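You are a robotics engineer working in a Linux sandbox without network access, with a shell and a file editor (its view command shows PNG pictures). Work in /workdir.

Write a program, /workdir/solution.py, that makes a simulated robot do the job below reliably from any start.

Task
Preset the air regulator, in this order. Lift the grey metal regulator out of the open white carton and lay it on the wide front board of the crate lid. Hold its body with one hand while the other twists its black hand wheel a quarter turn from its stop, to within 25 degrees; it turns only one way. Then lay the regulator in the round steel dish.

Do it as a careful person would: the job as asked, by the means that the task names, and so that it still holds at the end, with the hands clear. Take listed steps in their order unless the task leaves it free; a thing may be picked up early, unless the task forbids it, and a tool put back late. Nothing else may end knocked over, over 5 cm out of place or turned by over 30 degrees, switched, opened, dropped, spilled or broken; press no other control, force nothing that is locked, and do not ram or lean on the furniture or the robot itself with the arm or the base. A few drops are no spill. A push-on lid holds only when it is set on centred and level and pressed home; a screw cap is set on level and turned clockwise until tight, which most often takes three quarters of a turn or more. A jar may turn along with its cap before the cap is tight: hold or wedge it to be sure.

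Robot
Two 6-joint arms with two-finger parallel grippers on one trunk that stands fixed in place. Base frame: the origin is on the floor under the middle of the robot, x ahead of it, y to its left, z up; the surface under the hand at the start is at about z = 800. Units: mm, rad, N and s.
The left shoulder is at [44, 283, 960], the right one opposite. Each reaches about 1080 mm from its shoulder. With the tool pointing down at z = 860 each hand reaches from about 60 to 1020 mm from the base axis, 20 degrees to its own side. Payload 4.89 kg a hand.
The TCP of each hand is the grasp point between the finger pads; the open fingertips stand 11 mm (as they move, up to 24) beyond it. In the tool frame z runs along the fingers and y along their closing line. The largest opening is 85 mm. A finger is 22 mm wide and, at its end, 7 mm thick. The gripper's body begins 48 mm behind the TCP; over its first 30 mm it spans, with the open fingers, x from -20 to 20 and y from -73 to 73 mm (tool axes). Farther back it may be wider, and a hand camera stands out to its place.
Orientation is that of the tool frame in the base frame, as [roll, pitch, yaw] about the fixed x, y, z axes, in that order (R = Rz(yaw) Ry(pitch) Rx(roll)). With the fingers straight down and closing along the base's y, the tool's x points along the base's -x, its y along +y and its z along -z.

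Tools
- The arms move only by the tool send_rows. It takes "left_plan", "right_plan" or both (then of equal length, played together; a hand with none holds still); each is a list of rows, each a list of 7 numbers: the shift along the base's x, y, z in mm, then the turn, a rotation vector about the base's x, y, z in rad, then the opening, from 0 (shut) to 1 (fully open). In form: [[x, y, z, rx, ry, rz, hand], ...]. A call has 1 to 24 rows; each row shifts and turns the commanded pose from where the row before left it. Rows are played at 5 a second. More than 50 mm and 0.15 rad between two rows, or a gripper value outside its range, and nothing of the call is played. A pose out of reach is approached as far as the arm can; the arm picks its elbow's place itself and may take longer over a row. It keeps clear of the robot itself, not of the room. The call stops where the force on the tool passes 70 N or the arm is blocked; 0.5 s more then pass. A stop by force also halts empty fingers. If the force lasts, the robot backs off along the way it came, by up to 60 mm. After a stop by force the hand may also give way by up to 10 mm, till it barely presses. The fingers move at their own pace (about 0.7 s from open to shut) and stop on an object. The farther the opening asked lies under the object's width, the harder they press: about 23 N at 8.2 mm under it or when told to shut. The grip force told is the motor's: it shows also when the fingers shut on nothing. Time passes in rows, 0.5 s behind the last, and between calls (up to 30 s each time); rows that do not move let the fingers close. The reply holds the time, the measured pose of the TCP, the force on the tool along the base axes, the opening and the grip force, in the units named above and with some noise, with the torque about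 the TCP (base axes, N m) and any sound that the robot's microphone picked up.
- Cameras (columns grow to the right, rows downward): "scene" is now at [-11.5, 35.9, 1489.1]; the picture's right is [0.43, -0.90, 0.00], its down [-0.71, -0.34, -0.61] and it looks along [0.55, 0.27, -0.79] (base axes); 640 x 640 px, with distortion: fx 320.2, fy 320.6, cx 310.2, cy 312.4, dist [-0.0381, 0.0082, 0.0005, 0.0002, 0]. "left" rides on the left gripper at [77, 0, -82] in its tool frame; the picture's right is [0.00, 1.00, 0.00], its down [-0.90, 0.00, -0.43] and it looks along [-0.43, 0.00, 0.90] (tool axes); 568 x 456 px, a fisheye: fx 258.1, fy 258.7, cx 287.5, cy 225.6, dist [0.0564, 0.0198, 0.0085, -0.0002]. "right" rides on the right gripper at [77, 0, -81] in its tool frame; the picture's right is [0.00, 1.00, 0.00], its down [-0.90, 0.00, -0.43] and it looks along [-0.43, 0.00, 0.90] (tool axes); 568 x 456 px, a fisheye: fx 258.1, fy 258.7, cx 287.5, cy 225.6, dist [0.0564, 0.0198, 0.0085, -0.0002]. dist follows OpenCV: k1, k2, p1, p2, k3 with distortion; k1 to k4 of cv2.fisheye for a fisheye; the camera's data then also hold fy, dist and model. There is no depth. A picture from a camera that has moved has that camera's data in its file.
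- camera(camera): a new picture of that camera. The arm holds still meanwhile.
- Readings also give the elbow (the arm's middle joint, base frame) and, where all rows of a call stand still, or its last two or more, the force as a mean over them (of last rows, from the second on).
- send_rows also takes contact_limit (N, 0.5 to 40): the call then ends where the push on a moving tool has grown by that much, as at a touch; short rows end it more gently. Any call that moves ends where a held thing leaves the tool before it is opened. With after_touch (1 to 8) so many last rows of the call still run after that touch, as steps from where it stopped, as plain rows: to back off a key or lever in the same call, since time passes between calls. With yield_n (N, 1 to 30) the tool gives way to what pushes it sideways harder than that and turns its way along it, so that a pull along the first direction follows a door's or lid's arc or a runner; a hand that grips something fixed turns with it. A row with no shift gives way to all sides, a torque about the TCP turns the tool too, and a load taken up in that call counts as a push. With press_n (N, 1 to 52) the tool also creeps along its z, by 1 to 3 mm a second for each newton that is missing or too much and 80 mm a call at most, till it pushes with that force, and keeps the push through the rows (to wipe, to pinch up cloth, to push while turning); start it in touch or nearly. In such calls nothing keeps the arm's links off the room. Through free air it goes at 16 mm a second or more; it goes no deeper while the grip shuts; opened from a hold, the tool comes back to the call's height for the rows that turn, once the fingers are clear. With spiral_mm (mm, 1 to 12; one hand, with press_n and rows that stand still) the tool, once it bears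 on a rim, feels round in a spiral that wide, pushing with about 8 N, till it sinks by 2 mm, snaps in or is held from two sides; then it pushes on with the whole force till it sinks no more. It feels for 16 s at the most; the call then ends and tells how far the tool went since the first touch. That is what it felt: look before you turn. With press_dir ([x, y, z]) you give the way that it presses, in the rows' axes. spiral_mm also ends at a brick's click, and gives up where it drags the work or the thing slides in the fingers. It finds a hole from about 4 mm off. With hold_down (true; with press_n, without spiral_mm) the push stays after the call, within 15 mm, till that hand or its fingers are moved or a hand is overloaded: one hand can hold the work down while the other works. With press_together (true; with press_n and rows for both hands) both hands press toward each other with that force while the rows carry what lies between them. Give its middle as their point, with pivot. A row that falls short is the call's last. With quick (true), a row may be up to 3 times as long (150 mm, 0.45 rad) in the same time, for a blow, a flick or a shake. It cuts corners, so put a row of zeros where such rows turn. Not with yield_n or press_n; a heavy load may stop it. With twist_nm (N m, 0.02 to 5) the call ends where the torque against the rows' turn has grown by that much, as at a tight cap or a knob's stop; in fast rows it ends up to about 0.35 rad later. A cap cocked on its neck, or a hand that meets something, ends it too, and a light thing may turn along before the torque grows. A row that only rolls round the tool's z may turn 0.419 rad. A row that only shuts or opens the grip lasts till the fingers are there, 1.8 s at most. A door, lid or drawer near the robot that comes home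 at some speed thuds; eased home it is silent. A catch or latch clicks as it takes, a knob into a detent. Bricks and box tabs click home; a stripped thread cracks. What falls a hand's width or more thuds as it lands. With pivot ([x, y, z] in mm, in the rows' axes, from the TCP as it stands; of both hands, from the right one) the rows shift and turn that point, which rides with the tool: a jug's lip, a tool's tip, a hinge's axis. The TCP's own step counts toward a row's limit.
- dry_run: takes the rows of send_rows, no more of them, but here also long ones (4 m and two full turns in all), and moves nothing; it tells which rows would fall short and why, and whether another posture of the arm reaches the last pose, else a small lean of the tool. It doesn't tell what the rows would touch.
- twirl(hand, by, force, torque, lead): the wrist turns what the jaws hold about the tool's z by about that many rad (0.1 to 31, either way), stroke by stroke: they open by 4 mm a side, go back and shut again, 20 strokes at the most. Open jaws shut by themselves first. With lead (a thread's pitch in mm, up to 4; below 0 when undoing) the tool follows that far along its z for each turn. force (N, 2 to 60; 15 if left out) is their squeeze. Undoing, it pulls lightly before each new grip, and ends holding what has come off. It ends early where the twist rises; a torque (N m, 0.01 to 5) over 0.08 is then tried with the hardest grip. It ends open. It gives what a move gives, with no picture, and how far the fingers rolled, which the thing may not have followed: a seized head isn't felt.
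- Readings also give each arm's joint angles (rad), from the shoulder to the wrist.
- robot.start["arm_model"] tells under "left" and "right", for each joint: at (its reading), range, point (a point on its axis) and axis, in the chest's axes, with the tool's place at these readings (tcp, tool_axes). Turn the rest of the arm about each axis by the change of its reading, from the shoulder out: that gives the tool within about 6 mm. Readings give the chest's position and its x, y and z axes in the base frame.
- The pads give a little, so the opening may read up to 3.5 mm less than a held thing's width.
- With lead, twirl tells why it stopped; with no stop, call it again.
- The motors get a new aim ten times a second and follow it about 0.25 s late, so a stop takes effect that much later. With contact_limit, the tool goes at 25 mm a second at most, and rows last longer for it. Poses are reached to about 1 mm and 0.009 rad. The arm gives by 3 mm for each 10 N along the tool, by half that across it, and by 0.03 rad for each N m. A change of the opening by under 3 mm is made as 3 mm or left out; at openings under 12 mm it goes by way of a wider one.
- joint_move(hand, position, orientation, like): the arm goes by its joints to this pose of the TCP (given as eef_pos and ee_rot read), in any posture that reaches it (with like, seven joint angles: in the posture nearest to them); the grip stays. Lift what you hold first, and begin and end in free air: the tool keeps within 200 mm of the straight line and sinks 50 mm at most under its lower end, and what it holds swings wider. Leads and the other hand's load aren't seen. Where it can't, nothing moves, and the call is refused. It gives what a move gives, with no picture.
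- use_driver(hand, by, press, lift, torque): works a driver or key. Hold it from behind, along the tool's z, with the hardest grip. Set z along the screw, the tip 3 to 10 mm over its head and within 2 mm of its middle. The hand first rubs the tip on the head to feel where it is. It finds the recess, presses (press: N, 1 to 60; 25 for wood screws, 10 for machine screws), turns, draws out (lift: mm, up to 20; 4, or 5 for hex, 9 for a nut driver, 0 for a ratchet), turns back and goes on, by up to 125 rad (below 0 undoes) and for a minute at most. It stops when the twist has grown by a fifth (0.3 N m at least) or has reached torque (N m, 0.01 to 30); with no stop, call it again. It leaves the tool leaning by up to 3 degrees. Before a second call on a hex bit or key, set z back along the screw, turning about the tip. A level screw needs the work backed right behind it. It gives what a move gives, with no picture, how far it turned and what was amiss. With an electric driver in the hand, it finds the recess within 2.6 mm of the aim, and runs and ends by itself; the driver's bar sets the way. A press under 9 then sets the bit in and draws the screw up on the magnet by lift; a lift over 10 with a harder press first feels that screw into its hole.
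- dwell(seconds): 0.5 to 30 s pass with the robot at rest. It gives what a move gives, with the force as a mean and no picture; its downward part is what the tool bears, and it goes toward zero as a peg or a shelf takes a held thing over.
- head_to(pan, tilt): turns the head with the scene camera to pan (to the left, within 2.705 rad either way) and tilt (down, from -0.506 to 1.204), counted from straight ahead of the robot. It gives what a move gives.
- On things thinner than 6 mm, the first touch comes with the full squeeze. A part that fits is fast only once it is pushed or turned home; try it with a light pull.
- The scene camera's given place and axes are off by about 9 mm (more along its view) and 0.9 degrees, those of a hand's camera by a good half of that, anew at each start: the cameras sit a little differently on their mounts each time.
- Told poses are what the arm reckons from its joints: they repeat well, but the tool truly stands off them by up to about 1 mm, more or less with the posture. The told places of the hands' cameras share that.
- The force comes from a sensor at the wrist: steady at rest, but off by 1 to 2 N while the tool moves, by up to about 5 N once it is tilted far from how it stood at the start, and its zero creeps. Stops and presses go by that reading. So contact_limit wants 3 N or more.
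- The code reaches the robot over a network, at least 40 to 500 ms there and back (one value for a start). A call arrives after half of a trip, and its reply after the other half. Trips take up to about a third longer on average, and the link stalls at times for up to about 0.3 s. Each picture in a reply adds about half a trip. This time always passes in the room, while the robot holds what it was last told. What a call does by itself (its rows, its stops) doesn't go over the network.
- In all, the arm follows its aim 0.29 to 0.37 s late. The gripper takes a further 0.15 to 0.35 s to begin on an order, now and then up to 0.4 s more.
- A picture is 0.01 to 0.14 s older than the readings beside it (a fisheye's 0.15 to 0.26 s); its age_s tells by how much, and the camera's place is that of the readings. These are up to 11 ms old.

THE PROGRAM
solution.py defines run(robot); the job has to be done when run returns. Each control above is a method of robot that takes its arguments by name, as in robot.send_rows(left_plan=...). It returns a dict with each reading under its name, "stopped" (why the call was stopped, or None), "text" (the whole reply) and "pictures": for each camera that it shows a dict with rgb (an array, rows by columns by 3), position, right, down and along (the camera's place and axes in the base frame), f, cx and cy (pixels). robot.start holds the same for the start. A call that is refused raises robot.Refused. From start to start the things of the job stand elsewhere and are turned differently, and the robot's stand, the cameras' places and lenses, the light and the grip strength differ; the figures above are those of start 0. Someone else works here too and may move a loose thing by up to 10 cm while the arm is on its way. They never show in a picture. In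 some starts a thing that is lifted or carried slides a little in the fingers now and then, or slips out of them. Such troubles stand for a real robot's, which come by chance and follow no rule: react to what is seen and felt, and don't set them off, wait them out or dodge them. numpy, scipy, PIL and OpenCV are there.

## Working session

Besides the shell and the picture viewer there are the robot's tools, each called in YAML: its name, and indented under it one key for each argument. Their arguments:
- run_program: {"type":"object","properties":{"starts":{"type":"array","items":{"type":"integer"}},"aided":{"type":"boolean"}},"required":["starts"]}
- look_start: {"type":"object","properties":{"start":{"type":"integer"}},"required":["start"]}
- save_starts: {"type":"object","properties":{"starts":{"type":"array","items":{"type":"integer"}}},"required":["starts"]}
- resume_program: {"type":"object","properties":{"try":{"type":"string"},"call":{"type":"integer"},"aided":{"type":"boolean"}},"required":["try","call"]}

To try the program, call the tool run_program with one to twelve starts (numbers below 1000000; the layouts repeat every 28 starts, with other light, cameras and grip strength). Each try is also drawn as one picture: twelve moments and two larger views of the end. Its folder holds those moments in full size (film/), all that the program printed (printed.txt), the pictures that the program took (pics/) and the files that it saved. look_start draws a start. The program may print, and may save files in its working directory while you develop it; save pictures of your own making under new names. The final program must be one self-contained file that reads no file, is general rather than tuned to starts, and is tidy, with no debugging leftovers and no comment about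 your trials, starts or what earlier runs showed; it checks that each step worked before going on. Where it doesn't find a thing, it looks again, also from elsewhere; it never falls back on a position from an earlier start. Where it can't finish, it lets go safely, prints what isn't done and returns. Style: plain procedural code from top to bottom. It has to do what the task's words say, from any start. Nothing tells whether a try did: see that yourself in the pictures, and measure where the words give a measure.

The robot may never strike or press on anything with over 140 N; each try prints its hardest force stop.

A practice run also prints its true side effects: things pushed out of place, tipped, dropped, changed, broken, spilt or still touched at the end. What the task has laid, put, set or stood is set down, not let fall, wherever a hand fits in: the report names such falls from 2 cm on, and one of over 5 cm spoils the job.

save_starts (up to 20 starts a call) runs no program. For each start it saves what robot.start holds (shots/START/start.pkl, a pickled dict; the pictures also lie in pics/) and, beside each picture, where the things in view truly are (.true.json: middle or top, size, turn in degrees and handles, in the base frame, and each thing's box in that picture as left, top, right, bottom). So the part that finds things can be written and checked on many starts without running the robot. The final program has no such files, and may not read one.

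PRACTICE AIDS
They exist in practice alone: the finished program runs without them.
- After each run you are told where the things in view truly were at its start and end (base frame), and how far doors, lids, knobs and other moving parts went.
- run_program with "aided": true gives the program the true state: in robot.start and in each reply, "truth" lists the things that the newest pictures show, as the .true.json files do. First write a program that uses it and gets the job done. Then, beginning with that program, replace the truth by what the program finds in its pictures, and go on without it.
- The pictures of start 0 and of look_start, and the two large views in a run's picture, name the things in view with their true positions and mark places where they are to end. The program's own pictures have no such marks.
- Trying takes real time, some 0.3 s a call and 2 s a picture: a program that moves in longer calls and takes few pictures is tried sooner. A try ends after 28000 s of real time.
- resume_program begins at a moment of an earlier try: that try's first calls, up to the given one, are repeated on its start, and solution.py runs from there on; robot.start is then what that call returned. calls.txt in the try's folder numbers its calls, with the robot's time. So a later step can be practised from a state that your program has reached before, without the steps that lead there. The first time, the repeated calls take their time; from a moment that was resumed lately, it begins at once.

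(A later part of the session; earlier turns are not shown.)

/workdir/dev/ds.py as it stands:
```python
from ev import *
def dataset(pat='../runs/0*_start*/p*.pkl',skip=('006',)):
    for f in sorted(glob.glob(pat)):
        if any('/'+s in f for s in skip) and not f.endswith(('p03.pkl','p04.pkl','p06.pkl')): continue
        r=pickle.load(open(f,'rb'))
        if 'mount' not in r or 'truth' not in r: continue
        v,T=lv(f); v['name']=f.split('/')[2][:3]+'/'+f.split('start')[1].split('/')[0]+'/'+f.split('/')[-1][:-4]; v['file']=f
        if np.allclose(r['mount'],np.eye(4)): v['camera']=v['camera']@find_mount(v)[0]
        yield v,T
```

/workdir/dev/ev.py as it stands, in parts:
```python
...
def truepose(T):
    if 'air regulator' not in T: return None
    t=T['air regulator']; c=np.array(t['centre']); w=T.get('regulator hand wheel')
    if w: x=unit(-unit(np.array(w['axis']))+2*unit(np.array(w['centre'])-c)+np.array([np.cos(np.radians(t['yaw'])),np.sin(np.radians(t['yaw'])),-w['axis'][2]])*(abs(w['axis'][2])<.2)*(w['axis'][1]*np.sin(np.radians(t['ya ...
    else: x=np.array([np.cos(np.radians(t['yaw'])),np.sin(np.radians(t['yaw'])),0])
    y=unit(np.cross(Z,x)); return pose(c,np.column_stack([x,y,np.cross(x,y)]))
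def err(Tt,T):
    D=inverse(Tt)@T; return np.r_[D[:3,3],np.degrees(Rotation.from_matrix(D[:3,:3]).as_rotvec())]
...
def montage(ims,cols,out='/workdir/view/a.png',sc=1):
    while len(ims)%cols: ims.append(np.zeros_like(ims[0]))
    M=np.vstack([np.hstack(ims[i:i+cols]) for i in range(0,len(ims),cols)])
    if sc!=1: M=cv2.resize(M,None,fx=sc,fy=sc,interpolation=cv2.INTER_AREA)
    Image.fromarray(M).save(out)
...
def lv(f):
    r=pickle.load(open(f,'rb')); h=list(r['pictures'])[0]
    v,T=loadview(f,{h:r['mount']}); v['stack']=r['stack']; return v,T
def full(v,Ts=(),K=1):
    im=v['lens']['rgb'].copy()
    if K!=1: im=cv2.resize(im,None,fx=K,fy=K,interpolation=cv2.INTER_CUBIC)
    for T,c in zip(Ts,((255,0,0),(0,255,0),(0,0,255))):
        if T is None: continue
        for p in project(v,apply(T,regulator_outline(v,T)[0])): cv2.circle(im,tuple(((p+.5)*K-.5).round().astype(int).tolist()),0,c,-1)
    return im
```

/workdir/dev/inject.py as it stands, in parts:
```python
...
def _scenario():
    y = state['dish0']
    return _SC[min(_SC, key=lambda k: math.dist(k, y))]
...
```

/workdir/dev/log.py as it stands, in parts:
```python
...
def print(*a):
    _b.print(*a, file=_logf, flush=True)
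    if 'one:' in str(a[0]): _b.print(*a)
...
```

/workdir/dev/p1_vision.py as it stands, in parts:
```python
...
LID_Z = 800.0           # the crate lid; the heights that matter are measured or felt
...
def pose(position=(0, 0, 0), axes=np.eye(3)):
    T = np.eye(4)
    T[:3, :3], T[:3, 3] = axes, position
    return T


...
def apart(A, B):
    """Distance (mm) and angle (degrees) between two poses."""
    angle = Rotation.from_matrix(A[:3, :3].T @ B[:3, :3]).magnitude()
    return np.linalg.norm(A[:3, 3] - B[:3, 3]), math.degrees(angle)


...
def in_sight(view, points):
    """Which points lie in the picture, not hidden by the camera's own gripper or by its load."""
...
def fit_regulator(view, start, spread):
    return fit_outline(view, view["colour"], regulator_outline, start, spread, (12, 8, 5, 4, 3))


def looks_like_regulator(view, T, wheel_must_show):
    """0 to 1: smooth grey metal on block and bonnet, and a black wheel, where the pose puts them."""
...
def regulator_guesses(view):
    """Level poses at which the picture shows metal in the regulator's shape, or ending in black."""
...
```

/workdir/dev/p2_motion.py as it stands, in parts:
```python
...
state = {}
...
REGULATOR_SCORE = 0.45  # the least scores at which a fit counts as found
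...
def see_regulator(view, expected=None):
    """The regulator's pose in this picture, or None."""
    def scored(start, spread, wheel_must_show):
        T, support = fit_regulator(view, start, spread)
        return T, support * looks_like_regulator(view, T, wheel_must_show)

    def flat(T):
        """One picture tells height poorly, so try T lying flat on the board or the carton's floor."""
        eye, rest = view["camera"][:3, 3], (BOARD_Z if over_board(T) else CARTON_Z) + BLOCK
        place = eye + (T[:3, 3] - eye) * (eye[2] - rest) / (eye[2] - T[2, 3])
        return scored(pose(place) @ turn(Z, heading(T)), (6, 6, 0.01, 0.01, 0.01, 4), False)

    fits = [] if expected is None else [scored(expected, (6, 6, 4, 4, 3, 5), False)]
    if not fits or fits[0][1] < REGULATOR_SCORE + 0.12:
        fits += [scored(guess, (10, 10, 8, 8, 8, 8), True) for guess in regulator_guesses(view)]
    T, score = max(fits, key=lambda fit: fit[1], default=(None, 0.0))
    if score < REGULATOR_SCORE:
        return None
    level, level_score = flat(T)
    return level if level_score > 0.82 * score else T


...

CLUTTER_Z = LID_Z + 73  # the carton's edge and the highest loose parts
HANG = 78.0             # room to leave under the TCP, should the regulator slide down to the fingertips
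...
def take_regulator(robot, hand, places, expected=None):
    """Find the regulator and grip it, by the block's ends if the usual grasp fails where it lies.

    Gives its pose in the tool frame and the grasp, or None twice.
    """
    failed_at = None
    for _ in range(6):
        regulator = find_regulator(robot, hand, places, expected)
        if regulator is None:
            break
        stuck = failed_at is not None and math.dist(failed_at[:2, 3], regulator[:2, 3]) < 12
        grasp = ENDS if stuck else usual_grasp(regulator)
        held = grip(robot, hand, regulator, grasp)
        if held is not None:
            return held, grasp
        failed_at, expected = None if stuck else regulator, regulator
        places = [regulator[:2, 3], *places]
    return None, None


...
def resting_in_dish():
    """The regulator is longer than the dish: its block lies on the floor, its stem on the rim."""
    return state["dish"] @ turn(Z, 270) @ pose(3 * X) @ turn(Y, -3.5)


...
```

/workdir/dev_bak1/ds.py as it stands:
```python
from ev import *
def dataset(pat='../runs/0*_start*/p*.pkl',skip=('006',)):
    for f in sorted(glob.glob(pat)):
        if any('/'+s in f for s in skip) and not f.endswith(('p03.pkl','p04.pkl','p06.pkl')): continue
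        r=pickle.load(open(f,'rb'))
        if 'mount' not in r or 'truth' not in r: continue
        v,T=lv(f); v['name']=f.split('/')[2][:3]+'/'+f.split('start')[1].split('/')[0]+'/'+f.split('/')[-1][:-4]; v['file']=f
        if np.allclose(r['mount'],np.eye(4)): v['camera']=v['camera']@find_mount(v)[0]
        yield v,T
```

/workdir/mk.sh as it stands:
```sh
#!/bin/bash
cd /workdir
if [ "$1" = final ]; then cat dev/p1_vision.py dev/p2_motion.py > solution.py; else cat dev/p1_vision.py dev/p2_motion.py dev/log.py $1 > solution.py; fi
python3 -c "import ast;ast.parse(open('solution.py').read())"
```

View /workdir/runs/013_start14/film.png

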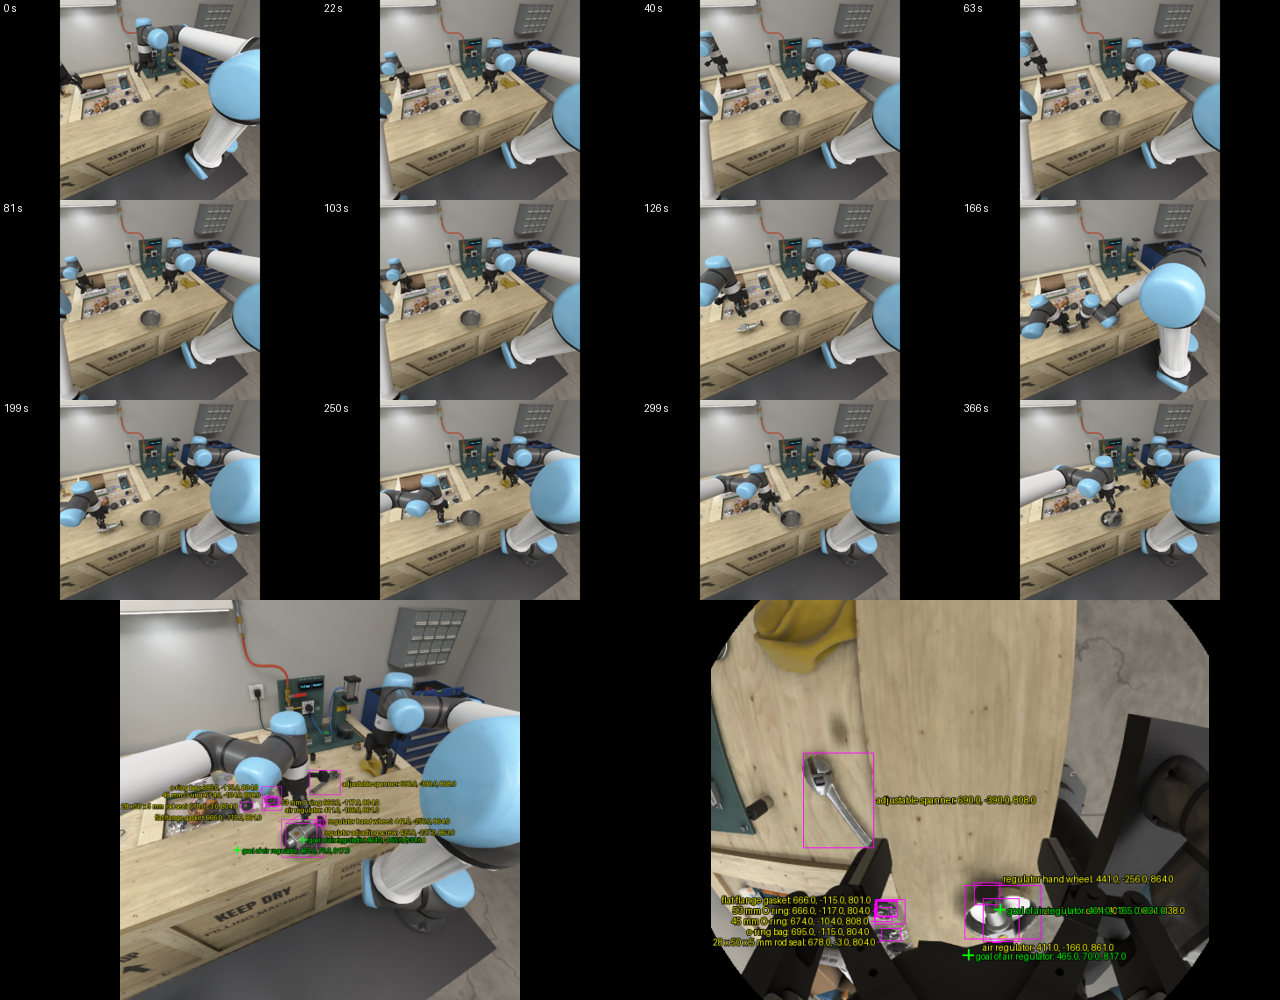

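```bash
cd /workdir; sed -n '/INJECT/,$p' runs/013_start15/log.txt | cut -c1-180; cd dev; cat > /tmp/v.py <<'E'
import sys; sys.path.insert(0,'/workdir/dev')
from ds import *
ims=[]
for f in sys.argv[1:]:
    v,T=lv('../runs/%s.pkl'%f); Tt=truepose(T)
    G,s=fit_regulator(v,Tt,(6,6,4,4,3,5))
    print(f,'sup %.2f look %.2f'%(s,looks_like_regulator(v,G,False)),err(Tt,G),v['lens'].get('age_s'))
    ims.append(full(v,(G,)))
montage(ims,2)
E
python3 /tmp/v.py 013_start14/p13 013_start14/p15 013_start10/p08 013_start14/p25
```

```text
INJECT dish (0, 70)
#98 p14 bring_to_dish: FAILED
#101 p14 let_go: done
#104 p15 see_regulator: 0.74/0.48 n8 [428. -32. 839.] h341 p-0 r-6 err [-0.6 -0.9 -6.  -6.3 -3.7  0.2] wheel 88
#107 p16 see_regulator: 0.65/0.00 n2 [429. -31. 843.] h341 p-3 r-1 err [ 0.1  0.1 -2.4 -0.9 -0.9  0.2] wheel 88
#110 p16 set_fingers: left w 52.0 F [-1.4, 1.0, 1.8]
#110 p16 grip: SHALLOW
#114 p17 check_hold: 0.82 [ 427. -139.  922.] h270 p2 r0 err [0.1 0.  0.3 0.  0.5 0. ] wheel 88 slid [-0.4  0.3  2.2 -0.   1.   0.1]
#114 p17 fit_dish: 0.99 [ 427. -141.  859.] err [ 0.5 -0.1 -0. ]
   #117 t=210.6 left STOP row 7 (left hand): the force on the tool changed by as much [425.7, -133.1, 891.2] F [-0.8, 0.7, -3.1] T [-0.1, -0.16, 0.05] w 52.0 []
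#123 p18 fit_dish: 0.89 [ 427. -142.  859.] err [ 0.9 -0.6  0. ]
#123 p18 see_regulator: 0.85/0.00 n2 [ 426. -146.  855.] h270 p4 r-1 err [ 0.7  0.1 -5.7 -1.3 -2.5  0.4] wheel 88
Done: the regulator is preset and lies in the dish.
013_start14/p13 sup 0.63 look 0.82 [ 5.3 -0.1 -3.6 -5.4  0.8  0.4] 0.228
013_start14/p15 sup 0.57 look 0.87 [ 5.1 -0.1 -3.5 -5.5  0.8  0.4] 0.239
013_start10/p08 sup 0.53 look 1.00 [-1.2  1.8 -2.3 -5.6  1.   1.5] 0.201
013_start14/p25 sup 0.68 look 1.00 [ 0.7  1.2 -1.  -2.5  1.8  0.2] 0.236
```

View /workdir/view/a.png

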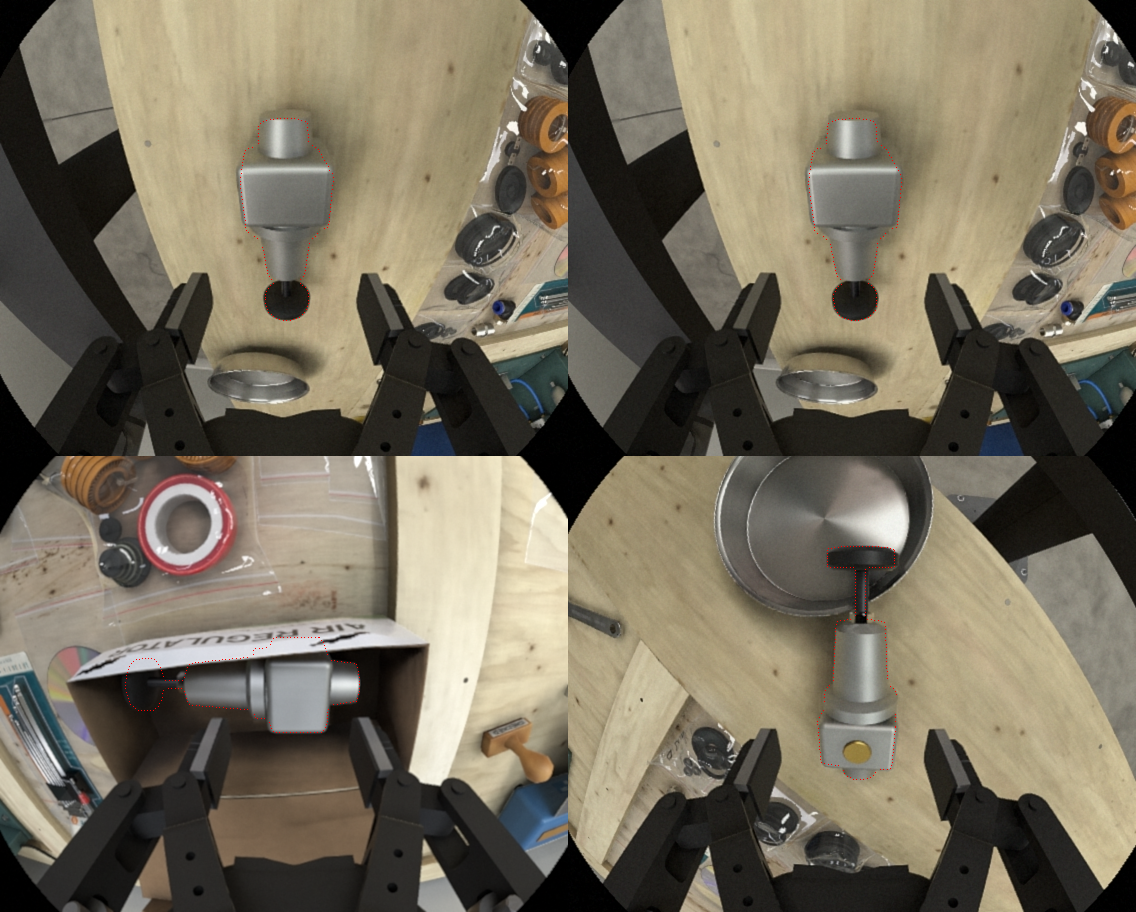

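```bash
cd /workdir; python3 - <<'E'
p='dev/p2_motion.py'; s=open(p).read()
old=s[s.index("    fits = [] if expected is None else"):s.index("    level, level_score = flat(T)")]
new='''    def best(fits):
        return max(fits, key=lambda fit: fit[1], default=(None, 0.0))

    fits = [] if expected is None else [scored(expected, (6, 6, 4, 4, 3, 5), False), flat(expected)]
    if best(fits)[1] < REGULATOR_SCORE + 0.12:
        fits += [scored(guess, (10, 10, 8, 8, 8, 8), True) for guess in regulator_guesses(view)]
    T, score = best(fits)
    as_expected = expected is not None and apart(T, expected)[0] < 8
    if score < (REGULATOR_SCORE - 0.1 if as_expected else REGULATOR_SCORE):
        return None
'''
s=s.replace(old,new)
s=s.replace('''CLUTTER_Z = LID_Z + 73''','''ATTEMPTS = 15           # at carrying the regulator, which may slip out of the fingers
CLUTTER_Z = LID_Z + 73''')
s=s.replace('''    for _ in range(6):
        held, grasp = take_regulator(''','''    for _ in range(ATTEMPTS):
        held, grasp = take_regulator(''')
open(p,'w').write(s)
E
grep -n ATTEMPTS dev/p2_motion.py; cd dev; cat > /tmp/fp.py <<'E'
import sys; sys.path.insert(0,'/workdir/dev')
from ds import *
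exec(open('/workdir/dev/p2_motion.py').read())
# spurious scores on the empty dish
res=[]
for v,T in dataset('../runs/01[13]_start*/p*.pkl'):
    if 'parts dish' not in T or v['opening']<55: continue
    d=np.array(T['parts dish']['top']); Tt=truepose(T)
    if Tt is not None and math.dist(Tt[:2,3],d[:2])<120: continue
    state['dish']=pose(d+28*Z); E=resting_in_dish()
    if not in_sight(v,E[None,:3,3])[0]: continue
    G,s=fit_regulator(v,E,(6,6,4,4,3,5)); res.append((round(s*looks_like_regulator(v,G,False),2),round(s,2),v['name']))
print(len(res),sorted(res)[::-1][:8])
E
python3 /tmp/fp.py
```

```text
222:ATTEMPTS = 15           # at carrying the regulator, which may slip out of the fingers
393:    for _ in range(ATTEMPTS):
530:    for _ in range(ATTEMPTS):
57 [(0.43, 0.43, '013/9/p12'), (0.22, 0.29, '013/14/p29'), (0.05, 0.37, '011/16/p09'), (0.01, 0.28, '013/14/p01'), (0.0, 0.64, '011/5/p03'), (0.0, 0.51, '013/11/p14'), (0.0, 0.49, '011/6/p08'), (0.0, 0.49, '011/2/p09')]
```

```bash
cd /workdir; cat >> dev/inject.py <<'E'
_spot0 = work_spot
def work_spot():
    state.setdefault('dish0', state['dish'][:2, 3].copy())
    T = _spot0()
    for kind, p in _scenario():
        if kind == 'spot': T[1, 3] = p; print('INJECT spot', p)
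    return T
E
cat > /tmp/scen.py <<'E'

SCEN = {(412,-163): [('dish', (0, 0))],
        (440,-298): [('dish', (15, -25)), ('spot', 380)],
        (486,-214): [('dish', (45, 0))],
        (472,-97): [('dish', (0, 30))],
        (509,-262): [('spot', 385), ('dish', (-10, 10))],
        (391,-449): [('spot', -150)]}
E
./mk.sh "/tmp/scen.py dev/inject.py"
```

```text
(no output)
```

run_program:
  starts: [42,41,29,44,31,36]
  aided: true

```text
start 42: the program ran to its end; ended at 165 s after 106 calls; force stops 0; side effects: none; picture: runs/014_start42/film.png
truly, at the start (base frame, mm): air regulator middle [901.0, 241.0, 828.0], turned -88.0 degrees; front lid board top [465.0, 70.0, 817.0], turned -90.0 degrees; regulator hand wheel middle [904.0, 146.0, 828.0], turned to -0.0 degrees (shut 0.0, open 2160.0); parts dish top [412.0, -163.0, 831.0], turned -172.0 degrees; 45 mm O-ring middle [674.0, -104.0, 808.0], turned -90.0 degrees; 53 mm O-ring middle [666.0, -117.0, 804.0], turned -90.0 degrees; 8 x 20 x 6 mm valve seat middle [655.0, 262.0, 804.0], turned -90.0 degrees; flat flange gasket middle [666.0, -115.0, 801.0], turned -90.0 degrees; 9 x 16 x 3.5 mm stem seal middle [672.0, -109.0, 803.0], turned -90.0 degrees; chevron seal set middle [672.0, 208.0, 814.0], turned -90.0 degrees; o-ring bag middle [695.0, -115.0, 804.0]; rubber valve cup middle [685.0, 262.0, 806.0], turned -90.0 degrees; grey wiper ring middle [685.0, 302.0, 805.0], turned -90.0 degrees; small cup bag middle [696.0, 263.0, 804.0]; steel parts dish middle [412.0, -163.0, 838.0], turned -172.0 degrees; 14 mm O-ring middle [714.0, -130.0, 802.0], turned -90.0 degrees
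truly, at the end (base frame, mm): air regulator middle [413.0, -166.0, 859.0], turned -90.0 degrees; front lid board top [465.0, 70.0, 817.0], turned -90.0 degrees; regulator hand wheel middle [413.0, -261.0, 864.0], turned to 86.9 degrees (shut 0.0, open 2160.0); parts dish top [412.0, -163.0, 831.0], turned -172.0 degrees; regulator adjusting screw middle [413.0, -241.0, 863.0], slid to 0.3 (shut 0.0, open 8.0); steel parts dish middle [412.0, -163.0, 838.0], turned -172.0 degrees; adjustable spanner middle [690.0, -390.0, 808.0], turned -65.0 degrees; 53 mm O-ring middle [666.0, -117.0, 804.0], turned -90.0 degrees; flat flange gasket middle [666.0, -115.0, 801.0], turned -90.0 degrees; 45 mm O-ring middle [674.0, -104.0, 808.0], turned -90.0 degrees; 9 x 16 x 3.5 mm stem seal middle [672.0, -109.0, 803.0], turned -90.0 degrees; o-ring bag middle [695.0, -115.0, 804.0]; 14 mm O-ring middle [714.0, -130.0, 802.0], turned -90.0 degrees; 14 mm O-ring middle [714.0, -115.0, 802.0], turned -90.0 degrees; rag middle [718.0, -693.0, 813.0], its own corners [[735.0, -684.0, 801.0], [803.0, -754.0, 801.0], [673.0, -804.0, 822.0], [635.0, -656.0, 801.0]], 49% lying open; small o-ring bag middle [720.0, -115.0, 802.0]
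truly, parts that move: regulator hand wheel turns from 0 (shut) to 2160 (open) degrees: -0 at the start, -0 to 87 on the way, 86.9 at the end; carton lid turns from 0 (shut) to 150 (open) degrees: 150 at the start, 150 to 150 on the way, 150 at the end; regulator adjusting screw slides from 0 (shut) to 8 (open) mm: -0 at the start, -0 to 0.3 on the way, 0.3 at the end
Done: the regulator is preset and lies in the dish.

start 41: the program ran to its end; ended at 212 s after 114 calls; force stops 0; side effects: air regulator was let fall 4 cm into its place; picture: runs/014_start41/film.png
truly, at the start (base frame, mm): air regulator middle [851.0, 142.0, 828.0], turned -88.0 degrees; front lid board top [415.0, -30.0, 817.0], turned -90.0 degrees; regulator hand wheel middle [854.0, 47.0, 828.0], turned to -0.0 degrees (shut 0.0, open 2160.0); parts dish top [440.0, -298.0, 831.0], turned -55.0 degrees; 8 x 20 x 6 mm valve seat middle [605.0, 162.0, 804.0], turned -90.0 degrees; chevron seal set middle [622.0, 108.0, 814.0], turned -90.0 degrees; rubber valve cup middle [635.0, 162.0, 806.0], turned -90.0 degrees; grey wiper ring middle [635.0, 202.0, 805.0], turned -90.0 degrees; 14 mm O-ring middle [664.0, -230.0, 802.0], turned -90.0 degrees; o-ring bag middle [645.0, -215.0, 804.0]; small cup bag middle [646.0, 163.0, 804.0]; 45 mm O-ring middle [624.0, -204.0, 808.0], turned -90.0 degrees; 53 mm O-ring middle [616.0, -217.0, 804.0], turned -90.0 degrees; grey guide bush middle [660.0, 202.0, 808.0], turned -55.0 degrees; 14 mm O-ring middle [677.0, -223.0, 803.0], turned -90.0 degrees; 14 mm O-ring middle [664.0, -215.0, 802.0], turned -90.0 degrees
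truly, at the end (base frame, mm): air regulator middle [440.0, -303.0, 859.0], turned -91.0 degrees; front lid board top [415.0, -30.0, 817.0], turned -90.0 degrees; regulator hand wheel middle [439.0, -397.0, 865.0], turned to 87.7 degrees (shut 0.0, open 2160.0); parts dish top [438.0, -299.0, 831.0], turned -53.0 degrees; regulator adjusting screw middle [439.0, -378.0, 863.0], slid to 0.3 (shut 0.0, open 8.0); steel parts dish middle [438.0, -299.0, 838.0], turned -53.0 degrees; adjustable spanner middle [640.0, -490.0, 808.0], turned -65.0 degrees; 53 mm O-ring middle [616.0, -217.0, 804.0], turned -90.0 degrees; flat flange gasket middle [616.0, -215.0, 801.0], turned -90.0 degrees; 45 mm O-ring middle [624.0, -204.0, 808.0], turned -90.0 degrees; 9 x 16 x 3.5 mm stem seal middle [622.0, -209.0, 803.0], turned -90.0 degrees; o-ring bag middle [645.0, -215.0, 804.0]; 14 mm O-ring middle [664.0, -230.0, 802.0], turned -90.0 degrees; rag middle [668.0, -793.0, 813.0], its own corners [[685.0, -784.0, 801.0], [754.0, -854.0, 801.0], [623.0, -904.0, 822.0], [585.0, -756.0, 801.0]], 49% lying open; 14 mm O-ring middle [664.0, -215.0, 802.0], turned -90.0 degrees; small o-ring bag middle [670.0, -215.0, 802.0]
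truly, parts that move: regulator hand wheel turns from 0 (shut) to 2160 (open) degrees: -0 at the start, -0 to 87.8 on the way, 87.7 at the end; carton lid turns from 0 (shut) to 150 (open) degrees: 150 at the start, 150 to 150 on the way, 150 at the end; regulator adjusting screw slides from 0 (shut) to 8 (open) mm: -0 at the start, -0 to 0.3 on the way, 0.3 at the end
Done: the regulator is preset and lies in the dish.

start 29: the program ran to its end; ended at 229 s after 138 calls; force stops 0; side effects: air regulator was let fall 5 cm into its place; picture: runs/014_start29/film.png
truly, at the start (base frame, mm): air regulator middle [901.0, 191.0, 828.0], turned -88.0 degrees; front lid board top [465.0, 20.0, 817.0], turned -90.0 degrees; regulator hand wheel middle [904.0, 96.0, 828.0], turned to -0.0 degrees (shut 0.0, open 2160.0); parts dish top [486.0, -214.0, 831.0], turned 58.0 degrees; 14 mm O-ring middle [714.0, -180.0, 802.0], turned -90.0 degrees; o-ring bag middle [695.0, -165.0, 804.0]; 53 mm O-ring middle [666.0, -167.0, 804.0], turned -90.0 degrees; 14 mm O-ring middle [727.0, -173.0, 803.0], turned -90.0 degrees; 45 mm O-ring middle [674.0, -154.0, 808.0], turned -90.0 degrees; 14 mm O-ring middle [714.0, -165.0, 802.0], turned -90.0 degrees; flat flange gasket middle [666.0, -165.0, 801.0], turned -90.0 degrees; adjustable spanner middle [690.0, -440.0, 808.0], turned -65.0 degrees; 9 x 16 x 3.5 mm stem seal middle [672.0, -159.0, 803.0], turned -90.0 degrees; small o-ring bag middle [720.0, -165.0, 802.0]; steel hex nipple middle [782.0, -169.0, 810.0], turned 88.0 degrees; steel parts dish middle [486.0, -214.0, 838.0], turned 58.0 degrees
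truly, at the end (base frame, mm): air regulator middle [510.0, -241.0, 868.0], turned -61.0 degrees; front lid board top [465.0, 20.0, 817.0], turned -90.0 degrees; regulator hand wheel middle [554.0, -320.0, 894.0], turned to 88.6 degrees (shut 0.0, open 2160.0); parts dish top [492.0, -206.0, 831.0], turned 44.0 degrees; 32 mm O-ring middle [690.0, 470.0, 802.0], turned -90.0 degrees; 32 mm O-ring middle [725.0, 445.0, 802.0], turned -90.0 degrees; open poly bag middle [732.0, 458.0, 801.0]; grey wiper ring middle [685.0, 252.0, 805.0], turned -90.0 degrees; 8 x 20 x 6 mm valve seat middle [655.0, 212.0, 804.0], turned -90.0 degrees; grey guide bush middle [710.0, 252.0, 808.0], turned -55.0 degrees; small bush bag middle [708.0, 253.0, 803.0]; rubber valve cup middle [685.0, 212.0, 806.0], turned -90.0 degrees; small cup bag middle [696.0, 213.0, 804.0]; valve parts bag middle [713.0, 231.0, 805.0]; check card middle [705.0, 615.0, 800.0], turned -94.0 degrees; chevron seal set middle [672.0, 158.0, 814.0], turned -90.0 degrees
truly, parts that move: regulator hand wheel turns from 0 (shut) to 2160 (open) degrees: -0 at the start, -0 to 88.6 on the way, 88.6 at the end; carton lid turns from 0 (shut) to 150 (open) degrees: 150 at the start, 150 to 150 on the way, 150 at the end; regulator adjusting screw slides from 0 (shut) to 8 (open) mm: -0 at the start, -0 to 0.3 on the way, 0.3 at the end
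Not done: the regulator is not in the dish

start 44: the program ran to its end; ended at 258 s after 156 calls; force stops 0; side effects: none; picture: runs/014_start44/film.png
truly, at the start (base frame, mm): air regulator middle [901.0, 191.0, 828.0], turned -88.0 degrees; front lid board top [465.0, 20.0, 817.0], turned -90.0 degrees; regulator hand wheel middle [904.0, 96.0, 828.0], turned to -0.0 degrees (shut 0.0, open 2160.0); parts dish top [472.0, -97.0, 831.0], turned -48.0 degrees; 45 mm O-ring middle [674.0, -154.0, 808.0], turned -90.0 degrees; 53 mm O-ring middle [666.0, -167.0, 804.0], turned -90.0 degrees; 9 x 16 x 3.5 mm stem seal middle [672.0, -159.0, 803.0], turned -90.0 degrees; flat flange gasket middle [666.0, -165.0, 801.0], turned -90.0 degrees; o-ring bag middle [695.0, -165.0, 804.0]; 14 mm O-ring middle [714.0, -180.0, 802.0], turned -90.0 degrees; 14 mm O-ring middle [714.0, -165.0, 802.0], turned -90.0 degrees; small o-ring bag middle [720.0, -165.0, 802.0]; 14 mm O-ring middle [727.0, -173.0, 803.0], turned -90.0 degrees; steel parts dish middle [472.0, -97.0, 838.0], turned -48.0 degrees; 46 mm O-ring middle [699.0, -51.0, 815.0], turned -91.0 degrees; 28 x 50 x 7 mm rod seal middle [696.0, -57.0, 810.0], turned -90.0 degrees
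truly, at the end (base frame, mm): air regulator middle [474.0, -99.0, 861.0], turned -90.0 degrees; front lid board top [465.0, 20.0, 817.0], turned -90.0 degrees; regulator hand wheel middle [473.0, -193.0, 864.0], turned to 84.3 degrees (shut 0.0, open 2160.0); parts dish top [474.0, -95.0, 831.0], turned -45.0 degrees; regulator adjusting screw middle [473.0, -174.0, 863.0], slid to 0.3 (shut 0.0, open 8.0); steel parts dish middle [474.0, -95.0, 838.0], turned -45.0 degrees; 53 mm O-ring middle [666.0, -167.0, 804.0], turned -90.0 degrees; 45 mm O-ring middle [674.0, -154.0, 808.0], turned -90.0 degrees; flat flange gasket middle [666.0, -165.0, 801.0], turned -90.0 degrees; 9 x 16 x 3.5 mm stem seal middle [672.0, -159.0, 803.0], turned -90.0 degrees; 28 x 50 x 5 mm rod seal middle [678.0, -53.0, 804.0], turned -90.0 degrees; adjustable spanner middle [690.0, -440.0, 808.0], turned -65.0 degrees; grey rubber washer middle [684.0, -55.0, 801.0], turned -90.0 degrees; o-ring bag middle [695.0, -165.0, 804.0]; 46 mm O-ring middle [699.0, -51.0, 815.0], turned -91.0 degrees; 28 x 50 x 7 mm rod seal middle [696.0, -57.0, 810.0], turned -90.0 degrees
truly, parts that move: regulator hand wheel turns from 0 (shut) to 2160 (open) degrees: -0 at the start, -0 to 87.6 on the way, 84.3 at the end; carton lid turns from 0 (shut) to 150 (open) degrees: 150 at the start, 150 to 150 on the way, 150 at the end; regulator adjusting screw slides from 0 (shut) to 8 (open) mm: -0 at the start, -0 to 0.3 on the way, 0.3 at the end
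Done: the regulator is preset and lies in the dish.

start 31: the program ran to its end; ended at 189 s after 97 calls; force stops 0; side effects: regulator was dropped, not set down; air regulator was let fall 6 cm into its place; picture: runs/014_start31/film.png
truly, at the start (base frame, mm): air regulator middle [951.0, 191.0, 828.0], turned -88.0 degrees; front lid board top [515.0, 20.0, 817.0], turned -90.0 degrees; regulator hand wheel middle [954.0, 96.0, 828.0], turned to -0.0 degrees (shut 0.0, open 2160.0); parts dish top [509.0, -262.0, 831.0], turned -44.0 degrees; steel parts dish middle [509.0, -262.0, 838.0], turned -44.0 degrees; 8 x 20 x 6 mm valve seat middle [705.0, 212.0, 804.0], turned -90.0 degrees; grey wiper ring middle [735.0, 252.0, 805.0], turned -90.0 degrees; grey guide bush middle [760.0, 252.0, 808.0], turned -55.0 degrees; rubber valve cup middle [735.0, 212.0, 806.0], turned -90.0 degrees; small bush bag middle [758.0, 253.0, 803.0]; small cup bag middle [746.0, 213.0, 804.0]; chevron seal set middle [722.0, 158.0, 814.0], turned -90.0 degrees; valve parts bag middle [763.0, 230.0, 805.0]; adjustable spanner middle [740.0, -440.0, 808.0], turned -65.0 degrees; 53 mm O-ring middle [716.0, -167.0, 804.0], turned -90.0 degrees; flat flange gasket middle [716.0, -165.0, 801.0], turned -90.0 degrees
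truly, at the end (base frame, mm): air regulator middle [509.0, -263.0, 859.0], turned -89.0 degrees; front lid board top [515.0, 20.0, 817.0], turned -90.0 degrees; regulator hand wheel middle [511.0, -357.0, 864.0], turned to 90.0 degrees (shut 0.0, open 2160.0); parts dish top [509.0, -259.0, 831.0], turned -42.0 degrees; regulator adjusting screw middle [511.0, -338.0, 863.0], slid to 0.3 (shut 0.0, open 8.0); steel parts dish middle [509.0, -259.0, 838.0], turned -42.0 degrees; 53 mm O-ring middle [716.0, -167.0, 804.0], turned -90.0 degrees; flat flange gasket middle [716.0, -165.0, 801.0], turned -90.0 degrees; 9 x 16 x 3.5 mm stem seal middle [722.0, -159.0, 803.0], turned -90.0 degrees; 45 mm O-ring middle [724.0, -154.0, 808.0], turned -90.0 degrees; o-ring bag middle [745.0, -165.0, 804.0]; 14 mm O-ring middle [764.0, -180.0, 802.0], turned -90.0 degrees; adjustable spanner middle [740.0, -440.0, 808.0], turned -65.0 degrees; 14 mm O-ring middle [764.0, -165.0, 802.0], turned -90.0 degrees; small o-ring bag middle [770.0, -165.0, 802.0]; 14 mm O-ring middle [777.0, -173.0, 803.0], turned -90.0 degrees
truly, parts that move: regulator hand wheel turns from 0 (shut) to 2160 (open) degrees: -0 at the start, -0 to 90.1 on the way, 90 at the end; carton lid turns from 0 (shut) to 150 (open) degrees: 150 at the start, 150 to 150 on the way, 150 at the end; regulator adjusting screw slides from 0 (shut) to 8 (open) mm: -0 at the start, -0 to 0.3 on the way, 0.3 at the end
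Done: the regulator is preset and lies in the dish.

start 36: the program ran to its end; ended at 164 s after 84 calls; force stops 0; side effects: none; picture: runs/014_start36/film.png
truly, at the start (base frame, mm): air regulator middle [901.0, 141.0, 828.0], turned -88.0 degrees; front lid board top [465.0, -30.0, 817.0], turned -90.0 degrees; regulator hand wheel middle [904.0, 46.0, 828.0], turned to -0.0 degrees (shut 0.0, open 2160.0); parts dish top [391.0, -449.0, 831.0], turned -172.0 degrees; adjustable spanner middle [690.0, -490.0, 808.0], turned -65.0 degrees; steel parts dish middle [391.0, -449.0, 838.0], turned -172.0 degrees; 53 mm O-ring middle [666.0, -217.0, 804.0], turned -90.0 degrees; flat flange gasket middle [666.0, -215.0, 801.0], turned -90.0 degrees; 45 mm O-ring middle [674.0, -204.0, 808.0], turned -90.0 degrees; 9 x 16 x 3.5 mm stem seal middle [672.0, -209.0, 803.0], turned -90.0 degrees; 14 mm O-ring middle [714.0, -230.0, 802.0], turned -90.0 degrees; o-ring bag middle [694.0, -215.0, 804.0]; 14 mm O-ring middle [727.0, -223.0, 803.0], turned -90.0 degrees; 14 mm O-ring middle [714.0, -215.0, 802.0], turned -90.0 degrees; small o-ring bag middle [720.0, -215.0, 802.0]; chevron seal set middle [672.0, 108.0, 814.0], turned -90.0 degrees
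truly, at the end (base frame, mm): air regulator middle [389.0, -454.0, 859.0], turned -90.0 degrees; front lid board top [465.0, -30.0, 817.0], turned -90.0 degrees; regulator hand wheel middle [389.0, -548.0, 865.0], turned to 90.0 degrees (shut 0.0, open 2160.0); parts dish top [391.0, -449.0, 831.0], turned -172.0 degrees; regulator adjusting screw middle [389.0, -529.0, 863.0], slid to 0.3 (shut 0.0, open 8.0); steel parts dish middle [391.0, -449.0, 838.0], turned -172.0 degrees; 32 mm O-ring middle [690.0, 420.0, 802.0], turned -90.0 degrees; grey wiper ring middle [685.0, 202.0, 805.0], turned -90.0 degrees; 8 x 20 x 6 mm valve seat middle [655.0, 162.0, 804.0], turned -90.0 degrees; rubber valve cup middle [685.0, 162.0, 806.0], turned -90.0 degrees; open poly bag middle [732.0, 408.0, 801.0]; small cup bag middle [696.0, 163.0, 804.0]; valve parts bag middle [713.0, 181.0, 805.0]; chevron seal set middle [672.0, 108.0, 814.0], turned -90.0 degrees; thermal switch middle [655.0, 77.0, 804.0], turned -88.0 degrees; adjustable spanner middle [690.0, -490.0, 808.0], turned -65.0 degrees
truly, parts that move: regulator hand wheel turns from 0 (shut) to 2160 (open) degrees: -0 at the start, -0 to 90 on the way, 90 at the end; carton lid turns from 0 (shut) to 150 (open) degrees: 150 at the start, 150 to 150 on the way, 150 at the end; regulator adjusting screw slides from 0 (shut) to 8 (open) mm: -0 at the start, -0 to 0.3 on the way, 0.3 at the end
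Done: the regulator is preset and lies in the dish.
```

```bash
cd /workdir; for s in 42 41 31 29; do echo == $s; sed -n '/INJECT dish/,$p' runs/014_start$s/log.txt | cut -c1-180; done
```

```text
== 42
INJECT dish (0, 0)
#81 p13 bring_to_dish: FAILED
#84 p13 let_go: done
#87 p14 see_regulator: 0.88/0.00 n3 [ 411. -168.  856.] h269 p5 r-3 err [ 0.  -0.7 -3.4 -3.1 -1.4  0. ] wheel 87
#90 p15 see_regulator: 0.84/0.15 n3 [ 411. -168.  858.] h269 p4 r-3 err [-0.  -0.8 -1.  -2.6 -0.5  0.1] wheel 87
#93 p15 set_fingers: left w 54.8 F [-0.5, -0.2, 0.2]
#93 p15 grip: SHALLOW
#97 p16 check_hold: 0.77 [ 413. -166.  922.] h270 p2 r0 err [-0.2 -0.3  0.8  0.3 -0.  -0.1] wheel 87 slid [-0.2 -0.2  1.4  0.2  1.3  0.3]
#97 p16 fit_dish: 0.96 [ 412. -164.  859.] err [-0.4 -0.5  0. ]
   #100 t=158.2 left STOP row 8 (left hand): the force on the tool changed by as much [412.8, -155.6, 889.8] F [-1.0, 0.1, -2.3] T [0.02, -0.08, 0.03] w 52.1 []
#106 p17 fit_dish: 0.83 [ 411. -164.  859.] err [-0.6 -0.9 -0. ]
#106 p17 see_regulator: 0.87/0.20 n3 [ 412. -167.  856.] h270 p5 r-2 err [ 0.4 -1.  -3.1 -2.4 -1.8 -0.1] wheel 87
Done: the regulator is preset and lies in the dish.
== 41
INJECT dish (15, -25)
#72 p10 bring_to_dish: FAILED
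#75 p10 let_go: done
#78 p11 see_regulator: 0.35/0.00 n8 None
#81 p12 see_regulator: 0.83/0.00 n9 [ 459. -325.  868.] h270 p15 r-2 err [ 0.  -0.9  2.1 -2.1 -1.3 -0.1] wheel 88
#84 p13 see_regulator: 0.84/0.00 n3 [ 459. -325.  865.] h270 p15 r-4 err [-0.2 -0.7 -1.1 -3.9 -1.3  0.4] wheel 88
#87 p14 see_regulator: 0.76/0.00 n3 [ 459. -328.  865.] h271 p13 r-5 err [ 2.8 -1.1 -1.7 -5.  -0.1  0.6] wheel 88
#90 p14 set_fingers: left w 56.1 F [-0.2, 0.4, -0.6]
#92 p14 grip: SHALLOW FAILED
#95 p15 see_regulator: 0.86/0.00 n3 [ 459. -325.  865.] h270 p14 r-3 err [-0.2 -0.6 -1.2 -3.2 -1.   0.4] wheel 88
#98 p16 see_regulator: 0.87/0.00 n3 [ 459. -325.  867.] h270 p13 r-1 err [ 0.6 -1.   1.3 -1.   0.1  0.4] wheel 88
#101 p16 set_fingers: left w 49.3 F [0.2, 0.1, -0.2]
#101 p16 grip: ENDS
#105 p17 check_hold: 0.75 [ 440. -301.  912.] h270 p4 r8 err [ 0.5 -0.7  0.9  7.9  0.2  0.4] wheel 88 slid [ 1.3 -0.3  0.2  7.8 -0.1 -0. ]
#105 p17 fit_dish: 0.79 [ 438. -299.  859.] err [-0.3 -0.5 -0. ]
   #108 t=202.0 left STOP row 6 (left hand): the force on the tool changed by as much [442.8, -281.4, 902.0] F [-0.6, -0.7, -3.3] T [0.11, -0.06, 0.01] w 49.3 []
#114 p18 fit_dish: 0.89 [ 438. -298.  859.] err [-0.1  0.7 -0. ]
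#114 p18 see_regulator: 0.81/0.26 n3 [ 440. -302.  856.] h269 p5 r-2 err [-0.9 -0.1 -3.  -2.3 -1.6 -0. ] wheel 88
Done: the regulator is preset and lies in the dish.
== 31
INJECT dish (-10, 10)
#72 p10 bring_to_dish: FAILED
#75 p10 let_go: done
#78 p11 see_regulator: 0.88/0.57 n3 [ 504. -260.  854.] h278 p5 r-2 err [ 1.5 -0.3 -4.7 -2.3 -2.2  0.3] wheel 90
#81 p12 see_regulator: 0.83/0.46 n3 [ 504. -259.  858.] h278 p4 r-3 err [ 1.3  0.1 -1.2 -2.7 -0.6  0.3] wheel 90
#84 p12 set_fingers: left w 52.1 F [0.2, 0.2, 2.3]
#84 p12 grip: SHALLOW
#88 p13 check_hold: 0.75 [ 511. -265.  919.] h270 p4 r-1 err [ 1.1  0.6 -1.6 -0.7 -0.8 -0.5] wheel 90 slid [-0.9  0.6  0.1 -0.8 -0.1 -0.2]
#88 p13 fit_dish: 0.89 [ 509. -260.  859.] err [ 0.3 -1.  -0. ]
   #91 t=180.2 left STOP row 8 (left hand): the force on the tool changed by as much [508.5, -255.3, 888.3] F [0.4, -0.4, -2.6] T [0.06, 0.1, 0.0] w 52.1 []
#97 p14 fit_dish: 0.92 [ 510. -261.  859.] err [ 0.8 -2.1  0. ]
#97 p14 see_regulator: 0.84/0.50 n3 [ 510. -265.  854.] h271 p6 r-2 err [ 1.3  0.5 -5.  -2.2 -2.6  0. ] wheel 90
Done: the regulator is preset and lies in the dish.
== 29
INJECT dish (45, 0)
#104 p17 bring_to_dish: FAILED
#107 p17 let_go: done
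#111 p18 see_regulator: 0.00/0.00 n8 None
#114 p19 see_regulator: 0.02/0.02 n8 None
#117 p20 see_regulator: 0.10/0.00 n8 None
#120 p21 see_regulator: 0.00/0.00 n8 None
#123 p22 see_regulator: 0.28/0.20 n8 None
#126 p23 see_regulator: 0.20/0.00 n8 None
#129 p24 see_regulator: 0.19/0.19 n8 None
#132 p25 see_regulator: 0.10/0.00 n8 None
#135 p26 see_regulator: 0.24/0.00 n8 None
#138 p27 see_regulator: 0.21/0.19 n8 None
#138 p27 lay_in_dish: FAILED
Not done: the regulator is not in the dish
```

```bash
cd /workdir; for s in 42 44 41 31; do echo == $s; grep -E 'INJECT|left the tool|check_hold|STOP|FAILED|grip:' runs/014_start$s/log.txt | cut -c1-170; done;  sed -n '/INJECT dish/,$p' runs/014_start44/log.txt | grep see_reg | head -2 | cut -c1-170
```

```text
== 42
#16 p04 grip: NARROW
#20 p05 check_hold: 0.86 [455. 136. 920.] h271 p-0 r-0 err [-0.4 -0.   1.  -0.  -0.  -0.1] wheel 0 slid [-0.1 -0.9  1.2 -0.1  0.2  0.3]
   #23 t=37.9 left STOP row 8 (left hand): the force on the tool changed by as much [456.2, 142.6, 875.7] F [-0.1, 0.3, -2.7] T [-0.03, -0.03, 0.0] w 52.1 []
#35 p07 grip: HOLDING
#64 p10 hover_over: FAILED
#64 p10 grip: DEEP FAILED
#76 p13 grip: DEEP
INJECT dish (0, 0)
#81 p13 bring_to_dish: FAILED
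#93 p15 grip: SHALLOW
#97 p16 check_hold: 0.77 [ 413. -166.  922.] h270 p2 r0 err [-0.2 -0.3  0.8  0.3 -0.  -0.1] wheel 87 slid [-0.2 -0.2  1.4  0.2  1.3  0.3]
   #100 t=158.2 left STOP row 8 (left hand): the force on the tool changed by as much [412.8, -155.6, 889.8] F [-1.0, 0.1, -2.3] T [0.02, -0.08, 0.03] w 52.1 []
== 44
#16 p04 grip: NARROW
#20 p05 check_hold: 0.89 [452. 203. 920.] h270 p-0 r-0 err [-0.5 -0.2  0.7 -0.3  0.2  0.2] wheel 0 slid [-0.1  0.3  0.7 -0.4  0.5  0. ]
   #21 t=36.7 left STOP row 2 (left hand): the held thing left the tool; the comman [451.3, 210.3, 913.3] F [0.2, 0.3, 0.7] T [-0.05, 0.03, 0.01] w 41.6 []
#21 p05 set_down: FAILED
#21 p05 carry: FAILED
#30 p07 hover_over: FAILED
#30 p07 grip: DEEP FAILED
#42 p10 grip: DEEP
#46 p11 check_hold: 0.72 [454. 204. 882.] h270 p-1 r0 err [ 0.2  0.1  1.4  0.   1.2 -0.1] wheel 0 slid [-0.   0.1  0.9 -0.1  1.2 -0.3]
   #48 t=80.8 left STOP row 5 (left hand): the force on the tool changed by as much [452.9, 202.7, 882.5] F [0.2, 0.0, -0.2] T [-0.01, 0.01, -0.01] w 52.8 []
#49 p11 set_down: FAILED
#53 p12 check_hold: 0.68 [454. 193. 856.] h271 p0 r0 err [-0.4  0.3  0.4  0.  -0.   0.1] wheel 0 slid [  9.9   0.4 -26.7  -0.1  -0.1   0.3]
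   #56 t=91.0 left STOP row 8 (left hand): the force on the tool changed by as much [453.2, 212.4, 883.1] F [-0.7, 0.6, -1.9] T [-0.05, -0.05, 0.01] w 51.9 []
#68 p14 grip: HOLDING
#100 p17 grip: DEEP
INJECT dish (0, 30)
#105 p17 bring_to_dish: FAILED
#117 p19 grip: SHALLOW
   #118 t=200.2 left STOP row 6 (left hand): the held thing left the tool; the comman [458.9, -93.1, 950.6] F [-0.1, 0.5, -0.2] T [-0.09, -0.01, 0.0] w 42.0 []
#118 p19 carry: FAILED
#118 p19 bring_to_dish: FAILED
#130 p21 grip: SHALLOW
   #131 t=220.7 left STOP row 6 (left hand): the held thing left the tool; the comman [469.8, -89.2, 952.2] F [0.0, 0.4, 0.5] T [-0.08, -0.03, 0.0] w 35.6 []
#131 p21 carry: FAILED
#131 p21 bring_to_dish: FAILED
#143 p23 grip: SHALLOW
#147 p24 check_hold: 0.73 [474. -98. 922.] h269 p4 r0 err [-0.   0.4 -0.6  0.1  0.1 -0.4] wheel 84 slid [-2.6  0.8  2.  -0.1  0.  -0.4]
   #150 t=249.9 left STOP row 8 (left hand): the force on the tool changed by as much [472.4, -91.0, 890.8] F [0.3, 0.0, -2.8] T [-0.06, 0.06, 0.01] w 52.4 []
== 41
INJECT spot 380
#16 p04 grip: NARROW
#20 p05 check_hold: 0.80 [403. 382. 921.] h271 p-1 r-0 err [-1.6  0.4  1.7 -0.3  0.9 -0. ] wheel -0 slid [-1.   0.6  1.5 -0.2  0.8  0.3]
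   #23 t=44.1 left STOP row 7 (left hand): the force on the tool changed by as much [402.5, 388.4, 874.1] F [-0.2, -0.2, -4.0] T [0.03, -0.05, 0.01] w 52.0 []
#35 p07 grip: HOLDING
#67 p10 grip: DEEP
INJECT dish (15, -25)
#72 p10 bring_to_dish: FAILED
#92 p14 grip: SHALLOW FAILED
#101 p16 grip: ENDS
#105 p17 check_hold: 0.75 [ 440. -301.  912.] h270 p4 r8 err [ 0.5 -0.7  0.9  7.9  0.2  0.4] wheel 88 slid [ 1.3 -0.3  0.2  7.8 -0.1 -0. ]
   #108 t=202.0 left STOP row 6 (left hand): the force on the tool changed by as much [442.8, -281.4, 902.0] F [-0.6, -0.7, -3.3] T [0.11, -0.06, 0.01] w 49.3 []
== 31
INJECT spot 385
#16 p04 grip: NARROW
#20 p05 check_hold: 0.89 [505. 386. 919.] h270 p-0 r-1 err [ 0.8 -0.   0.4 -1.2  0.1 -0. ] wheel 0 slid [-0.4 -0.2  0.1 -1.2  0.2  0.1]
   #23 t=47.1 left STOP row 8 (left hand): the force on the tool changed by as much [504.0, 394.1, 874.6] F [-0.1, -0.6, -3.2] T [0.06, -0.07, 0.0] w 52.4 []
#35 p07 grip: HOLDING
#67 p10 grip: DEEP
INJECT dish (-10, 10)
#72 p10 bring_to_dish: FAILED
#84 p12 grip: SHALLOW
#88 p13 check_hold: 0.75 [ 511. -265.  919.] h270 p4 r-1 err [ 1.1  0.6 -1.6 -0.7 -0.8 -0.5] wheel 90 slid [-0.9  0.6  0.1 -0.8 -0.1 -0.2]
   #91 t=180.2 left STOP row 8 (left hand): the force on the tool changed by as much [508.5, -255.3, 888.3] F [0.4, -0.4, -2.6] T [0.06, 0.1, 0.0] w 52.1 []
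#111 p18 see_regulator: 0.91/0.00 n9 [ 458. -100.  857.] h277 p3 r-2 err [-0.5 -0.8 -3.5 -2.3 -1.5  0.3] wheel 85
#114 p19 see_regulator: 0.77/0.16 n3 [ 459. -102.  859.] h277 p2 r-3 err [ 2.1 -0.2 -2.  -2.9  0.2  0.2] wheel 85
```

```bash
cd /workdir/dev; python3 /tmp/v.py 014_start29/p18 014_start29/p19 014_start29/p23 014_start41/p11
```

```text
014_start29/p18 sup 0.74 look 1.00 [ 0.3  0.8 -3.2  5.2  3.5 -0.5] 0.216
014_start29/p19 sup 0.83 look 1.00 [-1.6  0.7 -2.7  2.2  1.2  0.2] 0.2
014_start29/p23 sup 0.00 look 0.00 [ 0.  0. -0.  0.  0.  0.] 0.214
014_start41/p11 sup 0.85 look 1.00 [-0.2 -0.6 -1.2 -3.2 -1.3  0.5] 0.19
```

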